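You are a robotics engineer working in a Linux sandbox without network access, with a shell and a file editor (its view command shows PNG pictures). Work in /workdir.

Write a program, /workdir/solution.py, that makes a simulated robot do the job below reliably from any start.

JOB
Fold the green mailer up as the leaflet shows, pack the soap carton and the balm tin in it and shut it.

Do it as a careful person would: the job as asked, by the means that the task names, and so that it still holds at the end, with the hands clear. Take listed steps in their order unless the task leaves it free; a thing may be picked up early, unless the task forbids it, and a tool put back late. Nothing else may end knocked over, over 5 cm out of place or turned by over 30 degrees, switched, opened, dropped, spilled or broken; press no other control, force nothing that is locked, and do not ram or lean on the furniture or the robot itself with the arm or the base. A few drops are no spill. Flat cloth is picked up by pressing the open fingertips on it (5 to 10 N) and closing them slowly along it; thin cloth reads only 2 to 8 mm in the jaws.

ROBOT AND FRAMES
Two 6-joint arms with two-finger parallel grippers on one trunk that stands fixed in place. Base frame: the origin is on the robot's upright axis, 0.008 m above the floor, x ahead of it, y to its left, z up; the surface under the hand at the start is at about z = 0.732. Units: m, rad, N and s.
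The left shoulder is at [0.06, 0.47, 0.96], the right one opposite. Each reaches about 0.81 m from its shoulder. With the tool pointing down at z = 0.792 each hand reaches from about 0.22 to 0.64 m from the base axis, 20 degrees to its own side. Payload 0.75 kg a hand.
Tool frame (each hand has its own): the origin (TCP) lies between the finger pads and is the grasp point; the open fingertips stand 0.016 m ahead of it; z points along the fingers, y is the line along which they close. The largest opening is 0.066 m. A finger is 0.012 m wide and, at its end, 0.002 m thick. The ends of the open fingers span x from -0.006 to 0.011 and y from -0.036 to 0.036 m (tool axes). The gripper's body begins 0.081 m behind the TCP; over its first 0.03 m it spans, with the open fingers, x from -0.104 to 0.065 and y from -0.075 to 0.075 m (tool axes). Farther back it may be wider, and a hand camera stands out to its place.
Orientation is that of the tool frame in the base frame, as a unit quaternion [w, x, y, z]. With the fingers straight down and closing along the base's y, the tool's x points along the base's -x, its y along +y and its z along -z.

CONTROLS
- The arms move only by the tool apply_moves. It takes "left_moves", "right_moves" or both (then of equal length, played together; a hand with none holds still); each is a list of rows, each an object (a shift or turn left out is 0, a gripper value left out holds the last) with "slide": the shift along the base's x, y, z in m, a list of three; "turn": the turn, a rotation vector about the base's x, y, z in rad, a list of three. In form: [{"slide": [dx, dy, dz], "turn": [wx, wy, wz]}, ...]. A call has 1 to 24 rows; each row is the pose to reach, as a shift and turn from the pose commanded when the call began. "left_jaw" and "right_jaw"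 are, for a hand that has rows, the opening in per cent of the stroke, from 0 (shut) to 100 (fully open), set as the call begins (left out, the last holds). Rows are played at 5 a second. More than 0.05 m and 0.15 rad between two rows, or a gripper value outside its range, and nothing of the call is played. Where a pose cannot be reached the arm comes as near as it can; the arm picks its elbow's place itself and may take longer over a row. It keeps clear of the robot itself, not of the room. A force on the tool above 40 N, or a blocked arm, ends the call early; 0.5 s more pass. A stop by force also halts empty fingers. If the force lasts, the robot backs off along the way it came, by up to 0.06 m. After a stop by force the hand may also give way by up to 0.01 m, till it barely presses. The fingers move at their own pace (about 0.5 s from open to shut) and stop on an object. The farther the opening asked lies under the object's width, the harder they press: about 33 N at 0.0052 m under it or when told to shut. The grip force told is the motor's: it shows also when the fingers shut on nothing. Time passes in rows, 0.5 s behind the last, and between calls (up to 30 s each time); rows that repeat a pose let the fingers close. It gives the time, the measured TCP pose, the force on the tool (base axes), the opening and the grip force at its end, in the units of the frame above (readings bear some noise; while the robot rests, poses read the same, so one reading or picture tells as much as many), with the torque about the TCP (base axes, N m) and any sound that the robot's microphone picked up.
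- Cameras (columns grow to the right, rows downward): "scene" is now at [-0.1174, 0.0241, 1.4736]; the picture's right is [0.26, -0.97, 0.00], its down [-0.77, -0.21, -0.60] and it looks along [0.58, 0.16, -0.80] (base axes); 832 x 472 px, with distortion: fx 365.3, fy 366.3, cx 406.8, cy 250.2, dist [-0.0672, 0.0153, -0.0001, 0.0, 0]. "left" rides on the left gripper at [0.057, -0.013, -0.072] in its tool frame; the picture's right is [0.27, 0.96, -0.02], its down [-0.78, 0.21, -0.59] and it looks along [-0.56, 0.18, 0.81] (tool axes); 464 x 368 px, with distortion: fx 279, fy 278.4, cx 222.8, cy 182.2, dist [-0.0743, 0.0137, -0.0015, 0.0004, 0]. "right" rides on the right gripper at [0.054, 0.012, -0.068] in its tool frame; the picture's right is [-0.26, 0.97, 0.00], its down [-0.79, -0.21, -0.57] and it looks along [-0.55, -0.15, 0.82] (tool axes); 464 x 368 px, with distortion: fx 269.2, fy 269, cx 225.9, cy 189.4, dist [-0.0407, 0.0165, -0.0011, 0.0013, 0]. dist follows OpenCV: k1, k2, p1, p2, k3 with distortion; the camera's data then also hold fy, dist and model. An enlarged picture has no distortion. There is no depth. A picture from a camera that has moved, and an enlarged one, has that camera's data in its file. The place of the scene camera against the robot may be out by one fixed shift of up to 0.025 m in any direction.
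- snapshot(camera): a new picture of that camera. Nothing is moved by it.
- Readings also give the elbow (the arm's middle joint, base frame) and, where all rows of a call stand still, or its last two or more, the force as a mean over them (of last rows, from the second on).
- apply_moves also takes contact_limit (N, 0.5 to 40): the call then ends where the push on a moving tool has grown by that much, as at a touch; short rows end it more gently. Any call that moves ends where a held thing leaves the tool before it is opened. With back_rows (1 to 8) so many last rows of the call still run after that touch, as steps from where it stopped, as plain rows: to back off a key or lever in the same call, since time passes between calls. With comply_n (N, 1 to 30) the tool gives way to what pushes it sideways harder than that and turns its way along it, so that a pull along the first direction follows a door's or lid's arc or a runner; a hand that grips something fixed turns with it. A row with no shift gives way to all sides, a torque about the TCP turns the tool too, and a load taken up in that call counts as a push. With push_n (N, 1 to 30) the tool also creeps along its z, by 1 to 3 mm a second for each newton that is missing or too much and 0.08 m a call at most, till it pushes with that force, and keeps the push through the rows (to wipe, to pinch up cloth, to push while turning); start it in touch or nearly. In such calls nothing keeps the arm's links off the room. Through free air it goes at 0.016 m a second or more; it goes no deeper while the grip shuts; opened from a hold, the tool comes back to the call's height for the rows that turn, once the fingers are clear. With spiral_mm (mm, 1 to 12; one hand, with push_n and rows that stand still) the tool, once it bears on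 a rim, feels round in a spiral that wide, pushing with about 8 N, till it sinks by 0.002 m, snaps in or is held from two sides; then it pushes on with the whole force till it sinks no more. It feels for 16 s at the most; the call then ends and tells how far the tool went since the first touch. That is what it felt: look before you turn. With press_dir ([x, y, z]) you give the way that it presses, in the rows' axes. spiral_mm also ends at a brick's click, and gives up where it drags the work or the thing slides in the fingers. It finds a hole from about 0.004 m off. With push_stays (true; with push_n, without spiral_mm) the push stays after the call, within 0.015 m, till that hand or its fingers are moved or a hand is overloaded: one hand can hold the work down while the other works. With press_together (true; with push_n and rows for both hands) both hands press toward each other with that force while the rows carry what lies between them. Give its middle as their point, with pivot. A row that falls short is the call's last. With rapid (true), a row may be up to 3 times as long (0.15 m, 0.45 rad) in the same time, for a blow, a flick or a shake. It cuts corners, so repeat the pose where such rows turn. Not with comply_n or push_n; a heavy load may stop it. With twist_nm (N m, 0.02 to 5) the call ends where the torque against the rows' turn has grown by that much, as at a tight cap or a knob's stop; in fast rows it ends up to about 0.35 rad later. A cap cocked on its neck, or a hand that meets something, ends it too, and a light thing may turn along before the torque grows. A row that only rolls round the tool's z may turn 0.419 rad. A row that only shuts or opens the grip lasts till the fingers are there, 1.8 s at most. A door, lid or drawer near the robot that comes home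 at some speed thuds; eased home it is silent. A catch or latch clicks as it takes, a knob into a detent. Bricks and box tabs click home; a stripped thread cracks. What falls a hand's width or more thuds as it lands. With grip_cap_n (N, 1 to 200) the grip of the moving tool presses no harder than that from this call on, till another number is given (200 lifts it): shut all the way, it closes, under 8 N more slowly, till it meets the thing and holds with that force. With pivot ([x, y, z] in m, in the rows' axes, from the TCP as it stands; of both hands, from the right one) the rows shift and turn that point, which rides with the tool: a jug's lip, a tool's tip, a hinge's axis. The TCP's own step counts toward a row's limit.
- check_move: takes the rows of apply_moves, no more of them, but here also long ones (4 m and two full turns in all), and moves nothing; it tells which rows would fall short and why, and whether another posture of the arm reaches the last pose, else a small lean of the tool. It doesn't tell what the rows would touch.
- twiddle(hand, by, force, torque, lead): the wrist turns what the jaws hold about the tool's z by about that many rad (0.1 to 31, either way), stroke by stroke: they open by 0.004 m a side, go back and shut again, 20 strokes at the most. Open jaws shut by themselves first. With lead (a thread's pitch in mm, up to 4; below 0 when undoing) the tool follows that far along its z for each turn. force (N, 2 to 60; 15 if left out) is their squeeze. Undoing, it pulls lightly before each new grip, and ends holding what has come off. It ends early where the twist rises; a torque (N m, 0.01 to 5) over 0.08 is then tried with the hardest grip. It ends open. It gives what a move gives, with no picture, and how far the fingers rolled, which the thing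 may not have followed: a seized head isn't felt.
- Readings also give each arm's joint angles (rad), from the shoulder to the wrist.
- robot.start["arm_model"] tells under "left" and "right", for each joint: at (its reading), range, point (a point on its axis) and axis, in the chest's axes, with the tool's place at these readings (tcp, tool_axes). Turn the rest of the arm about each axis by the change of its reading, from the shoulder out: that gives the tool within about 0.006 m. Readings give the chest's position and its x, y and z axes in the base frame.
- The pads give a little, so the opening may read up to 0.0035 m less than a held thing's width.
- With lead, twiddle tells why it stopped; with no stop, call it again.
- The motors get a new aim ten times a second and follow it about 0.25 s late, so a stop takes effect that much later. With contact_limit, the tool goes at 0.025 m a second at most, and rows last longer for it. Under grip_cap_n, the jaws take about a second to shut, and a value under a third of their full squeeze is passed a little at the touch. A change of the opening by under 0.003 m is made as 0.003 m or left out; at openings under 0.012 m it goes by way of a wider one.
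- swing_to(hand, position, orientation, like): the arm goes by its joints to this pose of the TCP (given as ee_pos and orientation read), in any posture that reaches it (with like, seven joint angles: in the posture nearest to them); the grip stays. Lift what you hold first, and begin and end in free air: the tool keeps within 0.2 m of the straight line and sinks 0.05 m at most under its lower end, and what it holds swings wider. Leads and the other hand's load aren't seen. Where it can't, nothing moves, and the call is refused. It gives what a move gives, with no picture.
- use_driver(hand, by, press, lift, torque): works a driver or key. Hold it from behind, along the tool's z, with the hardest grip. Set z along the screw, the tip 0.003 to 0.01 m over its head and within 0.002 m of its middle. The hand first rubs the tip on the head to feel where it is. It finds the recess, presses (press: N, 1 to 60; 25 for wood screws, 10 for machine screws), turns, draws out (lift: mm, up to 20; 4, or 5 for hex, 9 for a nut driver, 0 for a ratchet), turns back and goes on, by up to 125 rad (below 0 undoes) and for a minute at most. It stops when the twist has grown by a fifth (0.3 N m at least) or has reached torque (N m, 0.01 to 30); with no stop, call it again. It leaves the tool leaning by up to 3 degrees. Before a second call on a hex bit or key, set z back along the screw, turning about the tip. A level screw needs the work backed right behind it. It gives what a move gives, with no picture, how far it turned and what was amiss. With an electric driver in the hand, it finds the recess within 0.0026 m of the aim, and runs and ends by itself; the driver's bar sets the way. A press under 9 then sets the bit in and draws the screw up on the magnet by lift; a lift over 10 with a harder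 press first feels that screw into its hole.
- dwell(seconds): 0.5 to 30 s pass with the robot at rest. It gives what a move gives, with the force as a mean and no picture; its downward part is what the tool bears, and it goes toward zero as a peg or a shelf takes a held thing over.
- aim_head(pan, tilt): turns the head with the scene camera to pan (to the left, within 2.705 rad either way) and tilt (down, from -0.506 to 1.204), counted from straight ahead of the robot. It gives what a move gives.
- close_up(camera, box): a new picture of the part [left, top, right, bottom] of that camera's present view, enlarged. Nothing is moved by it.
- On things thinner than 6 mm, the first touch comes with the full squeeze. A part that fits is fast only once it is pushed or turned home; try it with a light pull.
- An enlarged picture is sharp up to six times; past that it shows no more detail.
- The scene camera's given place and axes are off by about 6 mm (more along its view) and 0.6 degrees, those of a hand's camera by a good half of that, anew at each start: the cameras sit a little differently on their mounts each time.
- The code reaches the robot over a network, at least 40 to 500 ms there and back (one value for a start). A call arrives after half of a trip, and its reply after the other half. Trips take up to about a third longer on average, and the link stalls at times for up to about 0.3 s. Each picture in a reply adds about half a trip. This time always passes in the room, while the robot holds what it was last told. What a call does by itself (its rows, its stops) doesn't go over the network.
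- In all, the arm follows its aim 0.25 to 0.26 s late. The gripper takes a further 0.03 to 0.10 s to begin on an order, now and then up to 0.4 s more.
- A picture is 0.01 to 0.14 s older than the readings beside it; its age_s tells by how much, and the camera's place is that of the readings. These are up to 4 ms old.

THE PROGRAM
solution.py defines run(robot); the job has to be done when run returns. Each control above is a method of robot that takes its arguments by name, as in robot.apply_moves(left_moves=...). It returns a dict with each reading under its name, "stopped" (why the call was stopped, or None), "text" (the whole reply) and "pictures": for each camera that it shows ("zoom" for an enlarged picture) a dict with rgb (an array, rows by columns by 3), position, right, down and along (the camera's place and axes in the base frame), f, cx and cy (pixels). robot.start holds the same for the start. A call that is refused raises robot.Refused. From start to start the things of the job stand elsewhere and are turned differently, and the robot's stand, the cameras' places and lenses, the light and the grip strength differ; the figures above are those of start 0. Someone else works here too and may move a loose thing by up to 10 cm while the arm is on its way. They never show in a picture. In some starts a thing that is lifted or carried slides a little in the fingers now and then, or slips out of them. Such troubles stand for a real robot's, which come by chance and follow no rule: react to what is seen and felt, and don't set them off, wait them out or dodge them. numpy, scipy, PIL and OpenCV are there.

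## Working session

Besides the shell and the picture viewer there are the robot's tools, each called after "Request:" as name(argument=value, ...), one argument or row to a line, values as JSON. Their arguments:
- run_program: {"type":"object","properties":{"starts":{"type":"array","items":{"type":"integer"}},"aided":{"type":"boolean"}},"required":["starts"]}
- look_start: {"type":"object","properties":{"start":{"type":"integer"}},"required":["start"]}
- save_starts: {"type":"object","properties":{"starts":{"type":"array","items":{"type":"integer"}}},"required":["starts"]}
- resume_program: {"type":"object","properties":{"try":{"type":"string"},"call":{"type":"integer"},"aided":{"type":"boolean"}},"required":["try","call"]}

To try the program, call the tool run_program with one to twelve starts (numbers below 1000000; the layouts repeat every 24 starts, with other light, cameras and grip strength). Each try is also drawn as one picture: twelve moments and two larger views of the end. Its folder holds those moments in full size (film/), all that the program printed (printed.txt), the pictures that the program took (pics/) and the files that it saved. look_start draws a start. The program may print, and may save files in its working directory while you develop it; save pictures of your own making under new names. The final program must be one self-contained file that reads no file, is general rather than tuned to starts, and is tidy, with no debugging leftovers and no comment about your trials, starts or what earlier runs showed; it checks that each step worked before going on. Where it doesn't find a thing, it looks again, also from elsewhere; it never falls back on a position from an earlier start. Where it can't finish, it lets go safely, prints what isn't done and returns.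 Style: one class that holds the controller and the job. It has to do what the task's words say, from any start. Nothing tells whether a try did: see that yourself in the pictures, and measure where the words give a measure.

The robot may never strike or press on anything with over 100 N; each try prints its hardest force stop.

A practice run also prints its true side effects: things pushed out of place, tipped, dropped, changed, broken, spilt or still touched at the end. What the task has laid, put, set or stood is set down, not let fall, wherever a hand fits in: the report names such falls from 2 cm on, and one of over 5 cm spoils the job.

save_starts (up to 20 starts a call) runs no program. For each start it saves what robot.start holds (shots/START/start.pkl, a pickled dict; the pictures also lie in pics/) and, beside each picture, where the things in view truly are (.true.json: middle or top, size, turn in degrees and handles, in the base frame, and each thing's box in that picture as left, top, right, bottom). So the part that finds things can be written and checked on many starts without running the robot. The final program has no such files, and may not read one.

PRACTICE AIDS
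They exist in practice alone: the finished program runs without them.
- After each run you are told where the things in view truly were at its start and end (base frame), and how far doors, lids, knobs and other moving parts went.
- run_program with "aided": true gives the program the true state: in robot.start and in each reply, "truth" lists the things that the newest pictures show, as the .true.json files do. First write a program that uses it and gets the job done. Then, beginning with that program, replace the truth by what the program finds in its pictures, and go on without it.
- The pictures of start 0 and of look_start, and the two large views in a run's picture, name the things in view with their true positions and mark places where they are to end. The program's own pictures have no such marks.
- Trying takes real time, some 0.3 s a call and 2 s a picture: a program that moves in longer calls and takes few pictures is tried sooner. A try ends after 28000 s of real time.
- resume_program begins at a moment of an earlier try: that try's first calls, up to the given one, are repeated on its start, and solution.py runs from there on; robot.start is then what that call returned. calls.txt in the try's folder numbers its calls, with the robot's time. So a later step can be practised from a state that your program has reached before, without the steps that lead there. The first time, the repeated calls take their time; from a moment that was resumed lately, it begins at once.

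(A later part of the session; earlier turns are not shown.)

Request:
run_program(
  starts=[228,229,230,231,232,233,234,235,236,237,238,239],
)

```text
start 228: the program ran to its end; ended at 1064 s after 463 calls; force stops 0; side effects: none; picture: runs/109_start228/film.png
truly, at the start (base frame, m): green mailer middle [0.358, 0.235, 0.736], turned -101.0 degrees; soap carton middle [0.508, -0.197, 0.752], turned 97.0 degrees; green mailer inside top [0.362, 0.234, 0.738], turned -101.0 degrees; balm tin middle [0.426, -0.168, 0.751], turned 14.0 degrees; green mailer left outer wall middle [0.383, 0.357, 0.736], turned to -0.0 degrees (shut 90.0, open 0.0); green mailer left back ear middle [0.466, 0.331, 0.736], turned to 0.0 degrees (shut 90.0, open 0.0); green mailer left wall top middle [0.39, 0.392, 0.736], turned to 0.0 degrees (shut 90.0, open 0.0); green mailer back wall middle [0.445, 0.217, 0.736], turned to -0.0 degrees (shut 90.0, open 0.0); green mailer left front ear middle [0.296, 0.365, 0.736], turned to -0.0 degrees (shut 90.0, open 0.0); green mailer left inner wall middle [0.396, 0.425, 0.736], turned to 0.0 degrees (shut 90.0, open 0.0); green mailer front wall middle [0.272, 0.252, 0.736], turned to 0.0 degrees (shut 90.0, open 0.0); green mailer left lid wing middle [0.55, 0.304, 0.736], turned to 0.0 degrees (shut 90.0, open 0.0); green mailer lid middle [0.529, 0.201, 0.736], turned to -0.0 degrees (shut 90.0, open 0.0); green mailer right inner wall middle [0.32, 0.044, 0.736], turned to 0.0 degrees (shut 90.0, open 0.0); green mailer right outer wall middle [0.334, 0.112, 0.736], turned to -0.0 degrees (shut 90.0, open 0.0); green mailer right back ear middle [0.421, 0.105, 0.736], turned to 0.0 degrees (shut 90.0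, open 0.0)
truly, at the end (base frame, m): green mailer middle [0.314, 0.107, 0.736], turned -91.0 degrees; soap carton middle [0.312, 0.14, 0.747], turned -2.0 degrees; green mailer inside top [0.318, 0.107, 0.738], turned -91.0 degrees; balm tin middle [0.32, 0.076, 0.746], turned -103.0 degrees; order board middle [0.477, -0.176, 0.738], turned 59.0 degrees; green mailer right wall top middle [0.313, 0.017, 0.8], turned to 79.7 degrees (shut 90.0, open 0.0); green mailer left wall top middle [0.316, 0.197, 0.8], turned to 82.6 degrees (shut 90.0, open 0.0); green mailer right outer wall middle [0.313, 0.014, 0.768], turned to 89.6 degrees (shut 90.0, open 0.0); green mailer right inner wall middle [0.314, 0.021, 0.769], turned to 99.5 degrees (shut 90.0, open 0.0); green mailer right lid wing middle [0.314, 0.025, 0.774], turned to 89.1 degrees (shut 90.0, open 0.0); green mailer right front ear middle [0.282, 0.017, 0.767], turned to 89.5 degrees (shut 90.0, open 0.0); green mailer left outer wall middle [0.316, 0.201, 0.768], turned to 89.6 degrees (shut 90.0, open 0.0); green mailer left inner wall middle [0.315, 0.194, 0.769], turned to 96.7 degrees (shut 90.0, open 0.0); green mailer left lid wing middle [0.316, 0.19, 0.774], turned to 89.1 degrees (shut 90.0, open 0.0); green mailer lid middle [0.315, 0.107, 0.797], turned to 91.2 degrees (shut 90.0, open 0.0); green mailer back wall middle [0.37, 0.107, 0.768], turned to 91.2 degrees (shut 90.0, open 0.0)
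truly, parts that move: green mailer left outer wall turns from 90 (shut) to 0 (open) degrees: -0 at the start, -0 to 90.4 on the way, 89.6 at the end; green mailer left back ear turns from 90 (shut) to 0 (open) degrees: 0 at the start, -1.6 to 142.1 on the way, 89.5 at the end; green mailer left wall top turns from 90 (shut) to 0 (open) degrees: 0 at the start, 0 to 99.1 on the way, 82.6 at the end; green mailer back wall turns from 90 (shut) to 0 (open) degrees: -0 at the start, -0.1 to 135.7 on the way, 91.2 at the end; green mailer left front ear turns from 90 (shut) to 0 (open) degrees: -0 at the start, -6.8 to 162.8 on the way, 89.5 at the end; green mailer left inner wall turns from 90 (shut) to 0 (open) degrees: 0 at the start, 0 to 99.5 on the way, 96.7 at the end; green mailer front wall turns from 90 (shut) to 0 (open) degrees: 0 at the start, 0 to 139.7 on the way, 89.2 at the end; green mailer left lid wing turns from 90 (shut) to 0 (open) degrees: 0 at the start, 0 to 147.7 on the way, 89.1 at the end
The mailer is folded, packed and shut.

start 229: the program ran to its end; ended at 1009 s after 442 calls; force stops 0; side effects: none; picture: runs/109_start229/film.png
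truly, at the start (base frame, m): green mailer middle [0.251, 0.177, 0.731], turned -100.0 degrees; soap carton middle [0.408, -0.084, 0.749], turned -101.0 degrees; green mailer inside top [0.255, 0.176, 0.733], turned -100.0 degrees; balm tin middle [0.42, -0.191, 0.748], turned -51.0 degrees; green mailer left lid wing middle [0.441, 0.251, 0.731], turned to 0.0 degrees (shut 90.0, open 0.0); green mailer left back ear middle [0.356, 0.275, 0.731], turned to 0.0 degrees (shut 90.0, open 0.0); green mailer lid middle [0.423, 0.147, 0.731], turned to -0.0 degrees (shut 90.0, open 0.0); green mailer back wall middle [0.338, 0.162, 0.731], turned to -0.0 degrees (shut 90.0, open 0.0); green mailer left outer wall middle [0.272, 0.3, 0.731], turned to -0.0 degrees (shut 90.0, open 0.0); green mailer left wall top middle [0.278, 0.334, 0.731], turned to 0.0 degrees (shut 90.0, open 0.0); green mailer tuck flap middle [0.504, 0.133, 0.731], turned to -0.0 degrees (shut 90.0, open 0.0); order board middle [0.414, -0.124, 0.734], turned -159.0 degrees; green mailer left inner wall middle [0.283, 0.368, 0.731], turned to 0.0 degrees (shut 90.0, open 0.0); green mailer right back ear middle [0.317, 0.049, 0.731], turned to 0.0 degrees (shut 90.0, open 0.0); green mailer right lid wing middle [0.405, 0.043, 0.731], turned to 0.0 degrees (shut 90.0, open 0.0); green mailer right inner wall middle [0.218, -0.015, 0.731], turned to 0.0 degrees (shut 90.0, open 0.0)
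truly, at the end (base frame, m): green mailer middle [0.343, 0.107, 0.731], turned -94.0 degrees; soap carton middle [0.346, 0.144, 0.744], turned 172.0 degrees; green mailer inside top [0.347, 0.106, 0.733], turned -94.0 degrees; balm tin middle [0.343, 0.072, 0.742], turned -153.0 degrees; order board middle [0.416, -0.124, 0.734], turned -160.0 degrees; green mailer right wall top middle [0.338, 0.017, 0.795], turned to 79.9 degrees (shut 90.0, open 0.0); green mailer left wall top middle [0.349, 0.197, 0.795], turned to 81.8 degrees (shut 90.0, open 0.0); green mailer right outer wall middle [0.337, 0.013, 0.763], turned to 89.6 degrees (shut 90.0, open 0.0); green mailer right inner wall middle [0.338, 0.02, 0.765], turned to 99.4 degrees (shut 90.0, open 0.0); green mailer right lid wing middle [0.339, 0.025, 0.769], turned to 89.8 degrees (shut 90.0, open 0.0); green mailer right front ear middle [0.306, 0.019, 0.762], turned to 89.5 degrees (shut 90.0, open 0.0); green mailer left outer wall middle [0.349, 0.2, 0.763], turned to 89.6 degrees (shut 90.0, open 0.0); green mailer left inner wall middle [0.349, 0.193, 0.764], turned to 97.5 degrees (shut 90.0, open 0.0); green mailer left lid wing middle [0.349, 0.189, 0.769], turned to 89.3 degrees (shut 90.0, open 0.0); green mailer lid middle [0.344, 0.107, 0.792], turned to 91.1 degrees (shut 90.0, open 0.0); green mailer back wall middle [0.399, 0.103, 0.763], turned to 91.2 degrees (shut 90.0, open 0.0)
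truly, parts that move: green mailer left lid wing turns from 90 (shut) to 0 (open) degrees: 0 at the start, -1 to 150.5 on the way, 89.3 at the end; green mailer left back ear turns from 90 (shut) to 0 (open) degrees: 0 at the start, -2.2 to 144.5 on the way, 89.5 at the end; green mailer lid turns from 90 (shut) to 0 (open) degrees: -0 at the start, -45.9 to 91.2 on the way, 91.1 at the end; green mailer back wall turns from 90 (shut) to 0 (open) degrees: -0 at the start, -0 to 136.1 on the way, 91.2 at the end; green mailer left outer wall turns from 90 (shut) to 0 (open) degrees: -0 at the start, -0 to 90.4 on the way, 89.6 at the end; green mailer left wall top turns from 90 (shut) to 0 (open) degrees: 0 at the start, 0 to 99.2 on the way, 81.8 at the end; green mailer tuck flap turns from 90 (shut) to 0 (open) degrees: -0 at the start, -6.9 to 140.8 on the way, 88.5 at the end; green mailer left inner wall turns from 90 (shut) to 0 (open) degrees: 0 at the start, 0 to 109.3 on the way, 97.5 at the end
The mailer is folded, packed and shut.

start 230: the program ran to its end; ended at 1055 s after 453 calls; force stops 0; side effects: none; picture: runs/109_start230/film.png
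truly, at the start (base frame, m): green mailer middle [0.333, 0.215, 0.74], turned -68.0 degrees; soap carton middle [0.441, -0.183, 0.757], turned -122.0 degrees; green mailer inside top [0.337, 0.217, 0.741], turned -68.0 degrees; balm tin middle [0.511, -0.113, 0.756], turned 68.0 degrees; green mailer lid middle [0.496, 0.28, 0.74], turned to -0.0 degrees (shut 90.0, open 0.0); green mailer back wall middle [0.415, 0.248, 0.74], turned to -0.0 degrees (shut 90.0, open 0.0); green mailer left lid wing middle [0.457, 0.378, 0.74], turned to 0.0 degrees (shut 90.0, open 0.0); green mailer left back ear middle [0.371, 0.354, 0.74], turned to 0.0 degrees (shut 90.0, open 0.0); green mailer tuck flap middle [0.572, 0.31, 0.74], turned to -0.0 degrees (shut 90.0, open 0.0); green mailer right lid wing middle [0.535, 0.182, 0.74], turned to 0.0 degrees (shut 90.0, open 0.0); green mailer left outer wall middle [0.287, 0.332, 0.74], turned to -0.0 degrees (shut 90.0, open 0.0); green mailer right back ear middle [0.456, 0.14, 0.74], turned to 0.0 degrees (shut 90.0, open 0.0); green mailer left wall top middle [0.274, 0.364, 0.74], turned to 0.0 degrees (shut 90.0, open 0.0); green mailer left inner wall middle [0.262, 0.396, 0.74], turned to 0.0 degrees (shut 90.0, open 0.0); green mailer right outer wall middle [0.379, 0.099, 0.74], turned to -0.0 degrees (shut 90.0, open 0.0); green mailer front wall middle [0.252, 0.183, 0.74], turned to 0.0 degrees (shut 90.0, open 0.0)
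truly, at the end (base frame, m): green mailer middle [0.34, 0.108, 0.74], turned -91.0 degrees; soap carton middle [0.344, 0.141, 0.752], turned -3.0 degrees; green mailer inside top [0.344, 0.108, 0.741], turned -91.0 degrees; balm tin middle [0.351, 0.077, 0.75], turned -25.0 degrees; order board middle [0.479, -0.152, 0.743], turned -34.0 degrees; green mailer right wall top middle [0.339, 0.018, 0.803], turned to 80.9 degrees (shut 90.0, open 0.0); green mailer left wall top middle [0.341, 0.198, 0.803], turned to 83.9 degrees (shut 90.0, open 0.0); green mailer right outer wall middle [0.339, 0.014, 0.772], turned to 89.6 degrees (shut 90.0, open 0.0); green mailer right front ear middle [0.307, 0.018, 0.77], turned to 89.5 degrees (shut 90.0, open 0.0); green mailer right inner wall middle [0.339, 0.022, 0.773], turned to 98.4 degrees (shut 90.0, open 0.0); green mailer right lid wing middle [0.34, 0.026, 0.777], turned to 89.1 degrees (shut 90.0, open 0.0); green mailer left outer wall middle [0.341, 0.201, 0.772], turned to 89.6 degrees (shut 90.0, open 0.0); green mailer left inner wall middle [0.341, 0.194, 0.773], turned to 95.5 degrees (shut 90.0, open 0.0); green mailer left lid wing middle [0.342, 0.19, 0.777], turned to 89.3 degrees (shut 90.0, open 0.0); green mailer lid middle [0.34, 0.108, 0.801], turned to 91.2 degrees (shut 90.0, open 0.0); green mailer back wall middle [0.396, 0.107, 0.772], turned to 91.2 degrees (shut 90.0, open 0.0)
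truly, parts that move: green mailer lid turns from 90 (shut) to 0 (open) degrees: -0 at the start, -46.5 to 91.2 on the way, 91.2 at the end; green mailer back wall turns from 90 (shut) to 0 (open) degrees: -0 at the start, -0 to 135.9 on the way, 91.2 at the end; green mailer left lid wing turns from 90 (shut) to 0 (open) degrees: 0 at the start, -0.7 to 150.6 on the way, 89.3 at the end; green mailer left back ear turns from 90 (shut) to 0 (open) degrees: 0 at the start, -2 to 141.4 on the way, 89.5 at the end; green mailer tuck flap turns from 90 (shut) to 0 (open) degrees: -0 at the start, -7.9 to 140.5 on the way, 88.4 at the end; green mailer right lid wing turns from 90 (shut) to 0 (open) degrees: 0 at the start, -25.5 to 148.8 on the way, 89.1 at the end; green mailer left outer wall turns from 90 (shut) to 0 (open) degrees: -0 at the start, -0 to 90.4 on the way, 89.6 at the end; green mailer right back ear turns from 90 (shut) to 0 (open) degrees: 0 at the start, -2.9 to 147.6 on the way, 89.5 at the end
The mailer is folded, packed and shut.

start 231: the program ran to its end; ended at 1072 s after 476 calls; force stops 0; side effects: none; picture: runs/109_start231/film.png
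truly, at the start (base frame, m): green mailer middle [0.305, 0.161, 0.732], turned -102.0 degrees; soap carton middle [0.301, -0.204, 0.748], turned 67.0 degrees; green mailer inside top [0.309, 0.161, 0.734], turned -102.0 degrees; balm tin middle [0.399, -0.21, 0.747], turned 133.0 degrees; green mailer left back ear middle [0.414, 0.255, 0.732], turned to 0.0 degrees (shut 90.0, open 0.0); green mailer back wall middle [0.391, 0.143, 0.732], turned to -0.0 degrees (shut 90.0, open 0.0); green mailer left outer wall middle [0.331, 0.284, 0.732], turned to -0.0 degrees (shut 90.0, open 0.0); green mailer left wall top middle [0.339, 0.318, 0.732], turned to 0.0 degrees (shut 90.0, open 0.0); order board middle [0.335, -0.205, 0.735], turned -103.0 degrees; green mailer left lid wing middle [0.498, 0.227, 0.732], turned to 0.0 degrees (shut 90.0, open 0.0); green mailer left inner wall middle [0.346, 0.351, 0.732], turned to 0.0 degrees (shut 90.0, open 0.0); green mailer left front ear middle [0.245, 0.292, 0.732], turned to -0.0 degrees (shut 90.0, open 0.0); green mailer front wall middle [0.219, 0.18, 0.732], turned to 0.0 degrees (shut 90.0, open 0.0); green mailer lid middle [0.475, 0.124, 0.732], turned to -0.0 degrees (shut 90.0, open 0.0); green mailer right back ear middle [0.365, 0.031, 0.732], turned to 0.0 degrees (shut 90.0, open 0.0); green mailer right inner wall middle [0.264, -0.028, 0.732], turned to 0.0 degrees (shut 90.0, open 0.0)
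truly, at the end (base frame, m): green mailer middle [0.329, 0.107, 0.732], turned -91.0 degrees; soap carton middle [0.331, 0.138, 0.744], turned 179.0 degrees; green mailer inside top [0.333, 0.107, 0.734], turned -91.0 degrees; balm tin middle [0.33, 0.074, 0.742], turned -7.0 degrees; order board middle [0.341, -0.205, 0.735], turned -100.0 degrees; green mailer right wall top middle [0.328, 0.017, 0.796], turned to 79.6 degrees (shut 90.0, open 0.0); green mailer left wall top middle [0.331, 0.197, 0.796], turned to 81.4 degrees (shut 90.0, open 0.0); green mailer right outer wall middle [0.328, 0.013, 0.764], turned to 89.6 degrees (shut 90.0, open 0.0); green mailer right inner wall middle [0.328, 0.02, 0.766], turned to 99.6 degrees (shut 90.0, open 0.0); green mailer right front ear middle [0.296, 0.017, 0.763], turned to 89.5 degrees (shut 90.0, open 0.0); green mailer right lid wing middle [0.329, 0.025, 0.77], turned to 89.8 degrees (shut 90.0, open 0.0); green mailer left outer wall middle [0.331, 0.2, 0.764], turned to 89.6 degrees (shut 90.0, open 0.0); green mailer left inner wall middle [0.331, 0.193, 0.766], turned to 97.9 degrees (shut 90.0, open 0.0); green mailer left lid wing middle [0.332, 0.189, 0.77], turned to 89.1 degrees (shut 90.0, open 0.0); green mailer lid middle [0.33, 0.107, 0.793], turned to 91.1 degrees (shut 90.0, open 0.0); green mailer back wall middle [0.385, 0.106, 0.764], turned to 91.2 degrees (shut 90.0, open 0.0)
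truly, parts that move: green mailer left back ear turns from 90 (shut) to 0 (open) degrees: 0 at the start, -2.2 to 145.2 on the way, 89.5 at the end; green mailer back wall turns from 90 (shut) to 0 (open) degrees: -0 at the start, -0 to 136.1 on the way, 91.2 at the end; green mailer left outer wall turns from 90 (shut) to 0 (open) degrees: -0 at the start, -0 to 90 on the way, 89.6 at the end; green mailer left wall top turns from 90 (shut) to 0 (open) degrees: 0 at the start, 0 to 98.7 on the way, 81.4 at the end; green mailer left lid wing turns from 90 (shut) to 0 (open) degrees: 0 at the start, 0 to 150.3 on the way, 89.1 at the end; green mailer left inner wall turns from 90 (shut) to 0 (open) degrees: 0 at the start, 0 to 109.6 on the way, 97.9 at the end; green mailer left front ear turns from 90 (shut) to 0 (open) degrees: -0 at the start, -6.7 to 158.6 on the way, 89.5 at the end; green mailer front wall turns from 90 (shut) to 0 (open) degrees: 0 at the start, 0 to 139.6 on the way, 89.2 at the end
Could not pack the balm tin: the fingers missed the balm tin
The mailer is folded, packed and shut.

start 232: the program ran to its end; ended at 1052 s after 459 calls; force stops 0; side effects: none; picture: runs/109_start232/film.png
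truly, at the start (base frame, m): green mailer middle [0.317, 0.138, 0.745], turned -88.0 degrees; soap carton middle [0.443, -0.218, 0.762], turned -112.0 degrees; green mailer inside top [0.321, 0.138, 0.747], turned -88.0 degrees; balm tin middle [0.443, -0.133, 0.761], turned -22.0 degrees; green mailer left back ear middle [0.4, 0.256, 0.745], turned to 0.0 degrees (shut 90.0, open 0.0); green mailer back wall middle [0.405, 0.141, 0.745], turned to -0.0 degrees (shut 90.0, open 0.0); green mailer left outer wall middle [0.313, 0.263, 0.745], turned to -0.0 degrees (shut 90.0, open 0.0); green mailer left lid wing middle [0.488, 0.249, 0.745], turned to 0.0 degrees (shut 90.0, open 0.0); green mailer lid middle [0.491, 0.144, 0.745], turned to -0.0 degrees (shut 90.0, open 0.0); green mailer left wall top middle [0.312, 0.298, 0.745], turned to 0.0 degrees (shut 90.0, open 0.0); green mailer left inner wall middle [0.31, 0.332, 0.745], turned to 0.0 degrees (shut 90.0, open 0.0); green mailer right inner wall middle [0.324, -0.056, 0.745], turned to 0.0 degrees (shut 90.0, open 0.0); green mailer left front ear middle [0.227, 0.25, 0.745], turned to -0.0 degrees (shut 90.0, open 0.0); order board middle [0.444, -0.18, 0.748], turned -12.0 degrees; green mailer right wall top middle [0.323, -0.022, 0.745], turned to 0.0 degrees (shut 90.0, open 0.0); green mailer front wall middle [0.229, 0.135, 0.745], turned to 0.0 degrees (shut 90.0, open 0.0)
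truly, at the end (base frame, m): green mailer middle [0.336, 0.107, 0.745], turned -92.0 degrees; soap carton middle [0.338, 0.144, 0.757], turned -4.0 degrees; green mailer inside top [0.34, 0.107, 0.747], turned -92.0 degrees; balm tin middle [0.332, 0.074, 0.756], turned -144.0 degrees; order board middle [0.444, -0.18, 0.748], turned -12.0 degrees; green mailer right wall top middle [0.333, 0.017, 0.809], turned to 80.1 degrees (shut 90.0, open 0.0); green mailer left wall top middle [0.34, 0.197, 0.809], turned to 82.5 degrees (shut 90.0, open 0.0); green mailer right outer wall middle [0.333, 0.013, 0.777], turned to 89.6 degrees (shut 90.0, open 0.0); green mailer right inner wall middle [0.333, 0.021, 0.778], turned to 99.1 degrees (shut 90.0, open 0.0); green mailer right lid wing middle [0.334, 0.025, 0.783], turned to 89.1 degrees (shut 90.0, open 0.0); green mailer right front ear middle [0.301, 0.018, 0.776], turned to 89.5 degrees (shut 90.0, open 0.0); green mailer left outer wall middle [0.34, 0.2, 0.777], turned to 89.6 degrees (shut 90.0, open 0.0); green mailer left inner wall middle [0.34, 0.193, 0.778], turned to 96.8 degrees (shut 90.0, open 0.0); green mailer left lid wing middle [0.341, 0.189, 0.783], turned to 89.1 degrees (shut 90.0, open 0.0); green mailer lid middle [0.337, 0.107, 0.806], turned to 91.0 degrees (shut 90.0, open 0.0); green mailer back wall middle [0.392, 0.104, 0.777], turned to 91.2 degrees (shut 90.0, open 0.0)
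truly, parts that move: green mailer left back ear turns from 90 (shut) to 0 (open) degrees: 0 at the start, -1.8 to 139.2 on the way, 89.5 at the end; green mailer back wall turns from 90 (shut) to 0 (open) degrees: -0 at the start, -0 to 135.9 on the way, 91.2 at the end; green mailer left outer wall turns from 90 (shut) to 0 (open) degrees: -0 at the start, -0.2 to 90.4 on the way, 89.6 at the end; green mailer left lid wing turns from 90 (shut) to 0 (open) degrees: 0 at the start, -0.3 to 150.1 on the way, 89.1 at the end; green mailer lid turns from 90 (shut) to 0 (open) degrees: -0 at the start, -46.2 to 91.2 on the way, 91 at the end; green mailer left wall top turns from 90 (shut) to 0 (open) degrees: 0 at the start, 0 to 99.1 on the way, 82.5 at the end; green mailer left inner wall turns from 90 (shut) to 0 (open) degrees: 0 at the start, -0.1 to 99.6 on the way, 96.8 at the end; green mailer right inner wall turns from 90 (shut) to 0 (open) degrees: 0 at the start, 0 to 105.3 on the way, 99.1 at the end
The mailer is folded, packed and shut.

start 233: the program ran to its end; ended at 1239 s after 482 calls; force stops 1, the hardest at 40 N; side effects: none; picture: runs/109_start233/film.png
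truly, at the start (base frame, m): green mailer middle [0.372, 0.158, 0.739], turned -77.0 degrees; soap carton middle [0.546, -0.233, 0.756], turned 163.0 degrees; green mailer inside top [0.376, 0.159, 0.741], turned -77.0 degrees; balm tin middle [0.593, -0.138, 0.755], turned 149.0 degrees; green mailer left back ear middle [0.431, 0.289, 0.739], turned to 0.0 degrees (shut 90.0, open 0.0); green mailer left outer wall middle [0.344, 0.28, 0.739], turned to -0.0 degrees (shut 90.0, open 0.0); green mailer back wall middle [0.458, 0.177, 0.739], turned to -0.0 degrees (shut 90.0, open 0.0); green mailer left wall top middle [0.337, 0.314, 0.739], turned to 0.0 degrees (shut 90.0, open 0.0); green mailer left inner wall middle [0.329, 0.347, 0.739], turned to 0.0 degrees (shut 90.0, open 0.0); green mailer left front ear middle [0.262, 0.251, 0.739], turned to -0.0 degrees (shut 90.0, open 0.0); green mailer left lid wing middle [0.519, 0.298, 0.739], turned to 0.0 degrees (shut 90.0, open 0.0); green mailer front wall middle [0.286, 0.139, 0.739], turned to 0.0 degrees (shut 90.0, open 0.0); green mailer lid middle [0.542, 0.196, 0.739], turned to -0.0 degrees (shut 90.0, open 0.0); green mailer right back ear middle [0.481, 0.064, 0.739], turned to 0.0 degrees (shut 90.0, open 0.0); green mailer right outer wall middle [0.399, 0.036, 0.739], turned to -0.0 degrees (shut 90.0, open 0.0); green mailer right lid wing middle [0.565, 0.093, 0.739], turned to 0.0 degrees (shut 90.0, open 0.0)
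truly, at the end (base frame, m): green mailer middle [0.333, 0.109, 0.739], turned -91.0 degrees; soap carton middle [0.332, 0.14, 0.751], turned 180.0 degrees; green mailer inside top [0.337, 0.109, 0.741], turned -91.0 degrees; balm tin middle [0.329, 0.076, 0.749], turned 89.0 degrees; order board middle [0.555, -0.192, 0.742], turned -30.0 degrees; green mailer right wall top middle [0.332, 0.019, 0.803], turned to 80.6 degrees (shut 90.0, open 0.0); green mailer left wall top middle [0.335, 0.199, 0.803], turned to 82.4 degrees (shut 90.0, open 0.0); green mailer right outer wall middle [0.332, 0.015, 0.771], turned to 89.6 degrees (shut 90.0, open 0.0); green mailer left outer wall middle [0.335, 0.202, 0.771], turned to 89.6 degrees (shut 90.0, open 0.0); green mailer right inner wall middle [0.332, 0.022, 0.772], turned to 98.7 degrees (shut 90.0, open 0.0); green mailer right lid wing middle [0.333, 0.026, 0.777], turned to 89.1 degrees (shut 90.0, open 0.0); green mailer left inner wall middle [0.335, 0.195, 0.772], turned to 96.8 degrees (shut 90.0, open 0.0); green mailer right front ear middle [0.3, 0.019, 0.77], turned to 89.5 degrees (shut 90.0, open 0.0); green mailer left lid wing middle [0.336, 0.19, 0.777], turned to 91.7 degrees (shut 90.0, open 0.0); green mailer lid middle [0.334, 0.109, 0.8], turned to 91.1 degrees (shut 90.0, open 0.0); green mailer back wall middle [0.389, 0.108, 0.771], turned to 91.2 degrees (shut 90.0, open 0.0)
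truly, parts that move: green mailer left back ear turns from 90 (shut) to 0 (open) degrees: 0 at the start, -1.7 to 144 on the way, 89.5 at the end; green mailer left outer wall turns from 90 (shut) to 0 (open) degrees: -0 at the start, -0.2 to 90.4 on the way, 89.6 at the end; green mailer back wall turns from 90 (shut) to 0 (open) degrees: -0 at the start, -0 to 135.7 on the way, 91.2 at the end; green mailer left wall top turns from 90 (shut) to 0 (open) degrees: 0 at the start, 0 to 99.1 on the way, 82.4 at the end; green mailer left inner wall turns from 90 (shut) to 0 (open) degrees: 0 at the start, 0 to 99.6 on the way, 96.8 at the end; green mailer left front ear turns from 90 (shut) to 0 (open) degrees: -0 at the start, -6.7 to 167.3 on the way, 89.5 at the end; green mailer left lid wing turns from 90 (shut) to 0 (open) degrees: 0 at the start, 0 to 154.3 on the way, 91.7 at the end; green mailer front wall turns from 90 (shut) to 0 (open) degrees: 0 at the start, 0 to 139.3 on the way, 89.2 at the end
Could not stand the front wall up: stopped in row 3 (left hand): the force on the tool passed its limit at 40 N (the readings are from after the stop); the commanded pose is now the measured one
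The mailer is folded, packed and shut.

start 234: the program ran to its end; ended at 1052 s after 449 calls; force stops 0; side effects: none; picture: runs/109_start234/film.png
truly, at the start (base frame, m): green mailer middle [0.376, 0.219, 0.746], turned -100.0 degrees; soap carton middle [0.356, -0.143, 0.761], turned 168.0 degrees; green mailer inside top [0.38, 0.218, 0.747], turned -100.0 degrees; balm tin middle [0.471, -0.134, 0.761], turned -117.0 degrees; green mailer front wall middle [0.29, 0.234, 0.746], turned to 0.0 degrees (shut 90.0, open 0.0); green mailer back wall middle [0.463, 0.204, 0.746], turned to -0.0 degrees (shut 90.0, open 0.0); green mailer left outer wall middle [0.397, 0.342, 0.746], turned to -0.0 degrees (shut 90.0, open 0.0); green mailer left front ear middle [0.31, 0.347, 0.746], turned to -0.0 degrees (shut 90.0, open 0.0); green mailer right front ear middle [0.271, 0.12, 0.746], turned to -0.0 degrees (shut 90.0, open 0.0); green mailer right outer wall middle [0.355, 0.096, 0.746], turned to -0.0 degrees (shut 90.0, open 0.0); green mailer left wall top middle [0.403, 0.376, 0.746], turned to 0.0 degrees (shut 90.0, open 0.0); green mailer left back ear middle [0.481, 0.318, 0.746], turned to 0.0 degrees (shut 90.0, open 0.0); green mailer right inner wall middle [0.343, 0.028, 0.746], turned to 0.0 degrees (shut 90.0, open 0.0); green mailer right back ear middle [0.442, 0.091, 0.746], turned to 0.0 degrees (shut 90.0, open 0.0); green mailer right wall top middle [0.349, 0.061, 0.746], turned to 0.0 degrees (shut 90.0, open 0.0); green mailer left inner wall middle [0.409, 0.41, 0.746], turned to 0.0 degrees (shut 90.0, open 0.0)
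truly, at the end (base frame, m): green mailer middle [0.334, 0.106, 0.746], turned -92.0 degrees; soap carton middle [0.334, 0.141, 0.757], turned -4.0 degrees; green mailer inside top [0.338, 0.106, 0.747], turned -92.0 degrees; balm tin middle [0.333, 0.074, 0.757], turned 118.0 degrees; order board middle [0.409, -0.13, 0.748], turned -96.0 degrees; green mailer right wall top middle [0.331, 0.016, 0.81], turned to 79.7 degrees (shut 90.0, open 0.0); green mailer left wall top middle [0.336, 0.196, 0.809], turned to 82.2 degrees (shut 90.0, open 0.0); green mailer right outer wall middle [0.331, 0.013, 0.778], turned to 89.6 degrees (shut 90.0, open 0.0); green mailer left outer wall middle [0.336, 0.199, 0.778], turned to 89.6 degrees (shut 90.0, open 0.0); green mailer right inner wall middle [0.331, 0.02, 0.779], turned to 99.5 degrees (shut 90.0, open 0.0); green mailer right front ear middle [0.299, 0.017, 0.776], turned to 89.5 degrees (shut 90.0, open 0.0); green mailer right lid wing middle [0.332, 0.024, 0.783], turned to 90.2 degrees (shut 90.0, open 0.0); green mailer left inner wall middle [0.336, 0.192, 0.779], turned to 97.1 degrees (shut 90.0, open 0.0); green mailer left lid wing middle [0.337, 0.188, 0.783], turned to 89.1 degrees (shut 90.0, open 0.0); green mailer lid middle [0.334, 0.106, 0.807], turned to 91.1 degrees (shut 90.0, open 0.0); green mailer back wall middle [0.389, 0.104, 0.778], turned to 91.2 degrees (shut 90.0, open 0.0)
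truly, parts that move: green mailer front wall turns from 90 (shut) to 0 (open) degrees: 0 at the start, 0 to 140 on the way, 89.2 at the end; green mailer back wall turns from 90 (shut) to 0 (open) degrees: -0 at the start, -0.1 to 135.9 on the way, 91.2 at the end; green mailer left outer wall turns from 90 (shut) to 0 (open) degrees: -0 at the start, -0 to 90.4 on the way, 89.6 at the end; green mailer left front ear turns from 90 (shut) to 0 (open) degrees: -0 at the start, -7.4 to 155.7 on the way, 89.5 at the end; green mailer right front ear turns from 90 (shut) to 0 (open) degrees: -0 at the start, -7.4 to 145.8 on the way, 89.5 at the end; green mailer right outer wall turns from 90 (shut) to 0 (open) degrees: -0 at the start, -0.2 to 90.4 on the way, 89.6 at the end; green mailer left wall top turns from 90 (shut) to 0 (open) degrees: 0 at the start, 0 to 99.5 on the way, 82.2 at the end; green mailer left back ear turns from 90 (shut) to 0 (open) degrees: 0 at the start, -1.8 to 147.6 on the way, 89.5 at the end
The mailer is folded, packed and shut.

start 235: the program ran to its end; ended at 1168 s after 486 calls; force stops 1, the hardest at 40 N; side effects: none; picture: runs/109_start235/film.png
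truly, at the start (base frame, m): green mailer middle [0.411, 0.21, 0.739], turned -73.0 degrees; soap carton middle [0.633, -0.076, 0.756], turned 63.0 degrees; green mailer inside top [0.415, 0.211, 0.741], turned -73.0 degrees; balm tin middle [0.551, -0.075, 0.754], turned 81.0 degrees; green mailer left front ear middle [0.295, 0.295, 0.739], turned to -0.0 degrees (shut 90.0, open 0.0); green mailer left outer wall middle [0.375, 0.33, 0.739], turned to -0.0 degrees (shut 90.0, open 0.0); green mailer left wall top middle [0.364, 0.363, 0.739], turned to 0.0 degrees (shut 90.0, open 0.0); green mailer front wall middle [0.327, 0.184, 0.739], turned to 0.0 degrees (shut 90.0, open 0.0); green mailer left inner wall middle [0.354, 0.396, 0.739], turned to 0.0 degrees (shut 90.0, open 0.0); green mailer left back ear middle [0.46, 0.345, 0.739], turned to 0.0 degrees (shut 90.0, open 0.0); green mailer back wall middle [0.495, 0.236, 0.739], turned to -0.0 degrees (shut 90.0, open 0.0); green mailer right front ear middle [0.362, 0.075, 0.739], turned to -0.0 degrees (shut 90.0, open 0.0); green mailer right outer wall middle [0.448, 0.091, 0.739], turned to -0.0 degrees (shut 90.0, open 0.0); green mailer left lid wing middle [0.547, 0.362, 0.739], turned to 0.0 degrees (shut 90.0, open 0.0); green mailer lid middle [0.578, 0.261, 0.739], turned to -0.0 degrees (shut 90.0, open 0.0); green mailer right back ear middle [0.528, 0.126, 0.739], turned to 0.0 degrees (shut 90.0, open 0.0)
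truly, at the end (base frame, m): green mailer middle [0.326, 0.114, 0.739], turned -93.0 degrees; soap carton middle [0.328, 0.152, 0.751], turned -7.0 degrees; green mailer inside top [0.33, 0.114, 0.741], turned -93.0 degrees; balm tin middle [0.321, 0.085, 0.749], turned 20.0 degrees; green mailer left wall top middle [0.33, 0.204, 0.803], turned to 82.8 degrees (shut 90.0, open 0.0); green mailer right wall top middle [0.321, 0.024, 0.803], turned to 80.6 degrees (shut 90.0, open 0.0); green mailer left outer wall middle [0.331, 0.208, 0.771], turned to 89.6 degrees (shut 90.0, open 0.0); green mailer right outer wall middle [0.321, 0.021, 0.771], turned to 89.6 degrees (shut 90.0, open 0.0); green mailer left inner wall middle [0.33, 0.201, 0.772], turned to 96.5 degrees (shut 90.0, open 0.0); green mailer left lid wing middle [0.331, 0.197, 0.777], turned to 89.1 degrees (shut 90.0, open 0.0); green mailer right inner wall middle [0.321, 0.028, 0.773], turned to 98.7 degrees (shut 90.0, open 0.0); green mailer right lid wing middle [0.322, 0.032, 0.777], turned to 89.1 degrees (shut 90.0, open 0.0); green mailer right front ear middle [0.289, 0.026, 0.77], turned to 89.5 degrees (shut 90.0, open 0.0); order board middle [0.602, -0.086, 0.742], turned 89.0 degrees; green mailer lid middle [0.326, 0.114, 0.8], turned to 91.2 degrees (shut 90.0, open 0.0); green mailer back wall middle [0.381, 0.111, 0.771], turned to 91.2 degrees (shut 90.0, open 0.0)
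truly, parts that move: green mailer left front ear turns from 90 (shut) to 0 (open) degrees: -0 at the start, -7.9 to 161.3 on the way, 89.5 at the end; green mailer left outer wall turns from 90 (shut) to 0 (open) degrees: -0 at the start, -0 to 90.4 on the way, 89.6 at the end; green mailer left wall top turns from 90 (shut) to 0 (open) degrees: 0 at the start, 0 to 99.1 on the way, 82.8 at the end; green mailer front wall turns from 90 (shut) to 0 (open) degrees: 0 at the start, 0 to 140.2 on the way, 89.2 at the end; green mailer left inner wall turns from 90 (shut) to 0 (open) degrees: 0 at the start, -0.1 to 101.5 on the way, 96.5 at the end; green mailer left back ear turns from 90 (shut) to 0 (open) degrees: 0 at the start, -2.2 to 141.5 on the way, 89.5 at the end; green mailer back wall turns from 90 (shut) to 0 (open) degrees: -0 at the start, -0.1 to 136.1 on the way, 91.2 at the end; green mailer right front ear turns from 90 (shut) to 0 (open) degrees: -0 at the start, -7.9 to 149.6 on the way, 89.5 at the end
Could not pack the soap carton: the fingers stand on the soap carton
The mailer is folded, packed and shut.

start 236: the program ran to its end; ended at 1128 s after 458 calls; force stops 0; side effects: none; picture: runs/109_start236/film.png
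truly, at the start (base frame, m): green mailer middle [0.32, 0.108, 0.745], turned -123.0 degrees; soap carton middle [0.478, -0.267, 0.761], turned -8.0 degrees; green mailer inside top [0.324, 0.106, 0.747], turned -123.0 degrees; balm tin middle [0.37, -0.257, 0.761], turned 137.0 degrees; green mailer back wall middle [0.394, 0.06, 0.745], turned to -0.0 degrees (shut 90.0, open 0.0); green mailer front wall middle [0.247, 0.157, 0.745], turned to 0.0 degrees (shut 90.0, open 0.0); green mailer right outer wall middle [0.252, 0.004, 0.745], turned to -0.0 degrees (shut 90.0, open 0.0); green mailer right back ear middle [0.329, -0.035, 0.745], turned to 0.0 degrees (shut 90.0, open 0.0); green mailer left outer wall middle [0.389, 0.213, 0.745], turned to -0.0 degrees (shut 90.0, open 0.0); green mailer left back ear middle [0.456, 0.157, 0.745], turned to 0.0 degrees (shut 90.0, open 0.0); green mailer right lid wing middle [0.408, -0.076, 0.745], turned to 0.0 degrees (shut 90.0, open 0.0); green mailer lid middle [0.466, 0.012, 0.745], turned to -0.0 degrees (shut 90.0, open 0.0); green mailer right inner wall middle [0.213, -0.054, 0.745], turned to 0.0 degrees (shut 90.0, open 0.0); green mailer right wall top middle [0.232, -0.025, 0.745], turned to 0.0 degrees (shut 90.0, open 0.0); green mailer left front ear middle [0.311, 0.252, 0.745], turned to -0.0 degrees (shut 90.0, open 0.0); green mailer left wall top middle [0.409, 0.242, 0.745], turned to 0.0 degrees (shut 90.0, open 0.0)
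truly, at the end (base frame, m): green mailer middle [0.314, 0.101, 0.745], turned -92.0 degrees; soap carton middle [0.313, 0.137, 0.756], turned -5.0 degrees; green mailer inside top [0.318, 0.101, 0.747], turned -92.0 degrees; balm tin middle [0.314, 0.07, 0.756], turned 16.0 degrees; order board middle [0.429, -0.259, 0.748], turned 91.0 degrees; green mailer right wall top middle [0.31, 0.011, 0.809], turned to 80.2 degrees (shut 90.0, open 0.0); green mailer left wall top middle [0.318, 0.192, 0.809], turned to 83.9 degrees (shut 90.0, open 0.0); green mailer right outer wall middle [0.31, 0.008, 0.777], turned to 89.6 degrees (shut 90.0, open 0.0); green mailer right inner wall middle [0.31, 0.015, 0.778], turned to 99.0 degrees (shut 90.0, open 0.0); green mailer right lid wing middle [0.311, 0.019, 0.783], turned to 89.1 degrees (shut 90.0, open 0.0); green mailer left outer wall middle [0.318, 0.195, 0.777], turned to 89.6 degrees (shut 90.0, open 0.0); green mailer right front ear middle [0.278, 0.013, 0.776], turned to 89.5 degrees (shut 90.0, open 0.0); green mailer left inner wall middle [0.317, 0.188, 0.778], turned to 95.4 degrees (shut 90.0, open 0.0); green mailer left lid wing middle [0.318, 0.184, 0.783], turned to 89.1 degrees (shut 90.0, open 0.0); green mailer lid middle [0.314, 0.101, 0.806], turned to 91.1 degrees (shut 90.0, open 0.0); green mailer back wall middle [0.37, 0.099, 0.777], turned to 91.2 degrees (shut 90.0, open 0.0)
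truly, parts that move: green mailer back wall turns from 90 (shut) to 0 (open) degrees: -0 at the start, -0.1 to 136.1 on the way, 91.2 at the end; green mailer front wall turns from 90 (shut) to 0 (open) degrees: 0 at the start, 0 to 140.2 on the way, 89.2 at the end; green mailer right outer wall turns from 90 (shut) to 0 (open) degrees: -0 at the start, -0.3 to 90.4 on the way, 89.6 at the end; green mailer right back ear turns from 90 (shut) to 0 (open) degrees: 0 at the start, -4.2 to 146.8 on the way, 89.5 at the end; green mailer left outer wall turns from 90 (shut) to 0 (open) degrees: -0 at the start, -0 to 90.4 on the way, 89.6 at the end; green mailer left back ear turns from 90 (shut) to 0 (open) degrees: 0 at the start, -2.1 to 144.1 on the way, 89.5 at the end; green mailer right lid wing turns from 90 (shut) to 0 (open) degrees: 0 at the start, -27.8 to 149.7 on the way, 89.1 at the end; green mailer lid turns from 90 (shut) to 0 (open) degrees: -0 at the start, -47.5 to 91.2 on the way, 91.1 at the end
The mailer is folded, packed and shut.

start 237: the program ran to its end; ended at 1184 s after 437 calls; force stops 0; side effects: none; picture: runs/109_start237/film.png
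truly, at the start (base frame, m): green mailer middle [0.33, 0.113, 0.743], turned -64.0 degrees; soap carton middle [0.41, -0.213, 0.759], turned -141.0 degrees; green mailer inside top [0.334, 0.115, 0.744], turned -64.0 degrees; balm tin middle [0.335, -0.157, 0.757], turned 104.0 degrees; green mailer back wall middle [0.409, 0.152, 0.743], turned to -0.0 degrees (shut 90.0, open 0.0); green mailer left outer wall middle [0.275, 0.226, 0.743], turned to -0.0 degrees (shut 90.0, open 0.0); green mailer front wall middle [0.251, 0.075, 0.743], turned to 0.0 degrees (shut 90.0, open 0.0); green mailer right front ear middle [0.303, -0.028, 0.743], turned to -0.0 degrees (shut 90.0, open 0.0); green mailer left back ear middle [0.357, 0.255, 0.743], turned to 0.0 degrees (shut 90.0, open 0.0); green mailer left front ear middle [0.202, 0.179, 0.743], turned to -0.0 degrees (shut 90.0, open 0.0); green mailer left wall top middle [0.26, 0.257, 0.743], turned to 0.0 degrees (shut 90.0, open 0.0); order board middle [0.364, -0.183, 0.745], turned 66.0 degrees; green mailer right outer wall middle [0.385, 0.001, 0.743], turned to -0.0 degrees (shut 90.0, open 0.0); green mailer right wall top middle [0.4, -0.03, 0.743], turned to 0.0 degrees (shut 90.0, open 0.0); green mailer left inner wall middle [0.245, 0.288, 0.743], turned to 0.0 degrees (shut 90.0, open 0.0); green mailer right inner wall middle [0.415, -0.061, 0.743], turned to 0.0 degrees (shut 90.0, open 0.0)
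truly, at the end (base frame, m): green mailer middle [0.325, 0.105, 0.743], turned -90.0 degrees; soap carton middle [0.324, 0.139, 0.754], turned -1.0 degrees; green mailer inside top [0.329, 0.105, 0.744], turned -90.0 degrees; balm tin middle [0.324, 0.073, 0.753], turned -34.0 degrees; order board middle [0.366, -0.18, 0.745], turned 65.0 degrees; green mailer right wall top middle [0.325, 0.015, 0.807], turned to 79.9 degrees (shut 90.0, open 0.0); green mailer left wall top middle [0.325, 0.196, 0.806], turned to 81.6 degrees (shut 90.0, open 0.0); green mailer right outer wall middle [0.325, 0.012, 0.775], turned to 89.6 degrees (shut 90.0, open 0.0); green mailer right inner wall middle [0.325, 0.019, 0.776], turned to 99.4 degrees (shut 90.0, open 0.0); green mailer right front ear middle [0.293, 0.015, 0.773], turned to 89.5 degrees (shut 90.0, open 0.0); green mailer right lid wing middle [0.326, 0.024, 0.78], turned to 90.9 degrees (shut 90.0, open 0.0); green mailer left outer wall middle [0.325, 0.199, 0.775], turned to 89.6 degrees (shut 90.0, open 0.0); green mailer left inner wall middle [0.325, 0.192, 0.776], turned to 97.7 degrees (shut 90.0, open 0.0); green mailer left lid wing middle [0.326, 0.188, 0.78], turned to 89.7 degrees (shut 90.0, open 0.0); green mailer lid middle [0.325, 0.105, 0.804], turned to 91.1 degrees (shut 90.0, open 0.0); green mailer back wall middle [0.381, 0.105, 0.775], turned to 91.2 degrees (shut 90.0, open 0.0)
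truly, parts that move: green mailer back wall turns from 90 (shut) to 0 (open) degrees: -0 at the start, -0 to 136.1 on the way, 91.2 at the end; green mailer left outer wall turns from 90 (shut) to 0 (open) degrees: -0 at the start, -0 to 90.4 on the way, 89.6 at the end; green mailer front wall turns from 90 (shut) to 0 (open) degrees: 0 at the start, 0 to 139.4 on the way, 89.2 at the end; green mailer right front ear turns from 90 (shut) to 0 (open) degrees: -0 at the start, -6.7 to 144.5 on the way, 89.5 at the end; green mailer left back ear turns from 90 (shut) to 0 (open) degrees: 0 at the start, -2.2 to 143.5 on the way, 89.5 at the end; green mailer left front ear turns from 90 (shut) to 0 (open) degrees: -0 at the start, -6.7 to 154.3 on the way, 89.5 at the end; green mailer left wall top turns from 90 (shut) to 0 (open) degrees: 0 at the start, -0.1 to 99.4 on the way, 81.6 at the end; green mailer right outer wall turns from 90 (shut) to 0 (open) degrees: -0 at the start, -0.8 to 90.4 on the way, 89.6 at the end
The mailer is folded, packed and shut.

start 238: the program ran to its end; ended at 1073 s after 459 calls; force stops 0; side effects: none; picture: runs/109_start238/film.png
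truly, at the start (base frame, m): green mailer middle [0.389, 0.106, 0.733], turned -41.0 degrees; soap carton middle [0.629, -0.202, 0.749], turned -67.0 degrees; green mailer inside top [0.392, 0.109, 0.734], turned -41.0 degrees; balm tin middle [0.549, -0.219, 0.749], turned -145.0 degrees; green mailer left outer wall middle [0.295, 0.188, 0.733], turned to -0.0 degrees (shut 90.0, open 0.0); green mailer left front ear middle [0.246, 0.116, 0.733], turned to -0.0 degrees (shut 90.0, open 0.0); green mailer left wall top middle [0.269, 0.211, 0.733], turned to 0.0 degrees (shut 90.0, open 0.0); green mailer right front ear middle [0.419, -0.035, 0.733], turned to -0.0 degrees (shut 90.0, open 0.0); green mailer left back ear middle [0.36, 0.247, 0.733], turned to 0.0 degrees (shut 90.0, open 0.0); green mailer front wall middle [0.332, 0.04, 0.733], turned to 0.0 degrees (shut 90.0, open 0.0); green mailer left inner wall middle [0.243, 0.233, 0.733], turned to 0.0 degrees (shut 90.0, open 0.0); green mailer back wall middle [0.447, 0.172, 0.733], turned to -0.0 degrees (shut 90.0, open 0.0); green mailer left lid wing middle [0.425, 0.307, 0.733], turned to 0.0 degrees (shut 90.0, open 0.0); green mailer right outer wall middle [0.484, 0.024, 0.733], turned to -0.0 degrees (shut 90.0, open 0.0); green mailer lid middle [0.504, 0.237, 0.733], turned to -0.0 degrees (shut 90.0, open 0.0); green mailer right wall top middle [0.51, 0.001, 0.733], turned to 0.0 degrees (shut 90.0, open 0.0)
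truly, at the end (base frame, m): green mailer middle [0.328, 0.103, 0.733], turned -92.0 degrees; soap carton middle [0.332, 0.136, 0.744], turned 176.0 degrees; green mailer inside top [0.332, 0.103, 0.734], turned -92.0 degrees; balm tin middle [0.333, 0.071, 0.744], turned 116.0 degrees; green mailer right wall top middle [0.324, 0.013, 0.796], turned to 79.8 degrees (shut 90.0, open 0.0); green mailer left wall top middle [0.331, 0.193, 0.796], turned to 82.7 degrees (shut 90.0, open 0.0); green mailer right outer wall middle [0.324, 0.009, 0.765], turned to 89.6 degrees (shut 90.0, open 0.0); green mailer right inner wall middle [0.324, 0.016, 0.766], turned to 99.4 degrees (shut 90.0, open 0.0); green mailer right lid wing middle [0.325, 0.021, 0.77], turned to 89.5 degrees (shut 90.0, open 0.0); green mailer right front ear middle [0.292, 0.014, 0.763], turned to 89.5 degrees (shut 90.0, open 0.0); green mailer left outer wall middle [0.331, 0.196, 0.765], turned to 89.6 degrees (shut 90.0, open 0.0); green mailer left inner wall middle [0.331, 0.189, 0.766], turned to 96.6 degrees (shut 90.0, open 0.0); green mailer left lid wing middle [0.332, 0.185, 0.77], turned to 89.1 degrees (shut 90.0, open 0.0); order board middle [0.59, -0.216, 0.735], turned 109.0 degrees; orange towel middle [0.522, 0.692, 0.756], its own corners [[0.474, 0.757, 0.736], [0.458, 0.616, 0.746], [0.624, 0.71, 0.734], [0.458, 0.718, 0.785]], 24% lying open; green mailer lid middle [0.328, 0.103, 0.794], turned to 91.2 degrees (shut 90.0, open 0.0)
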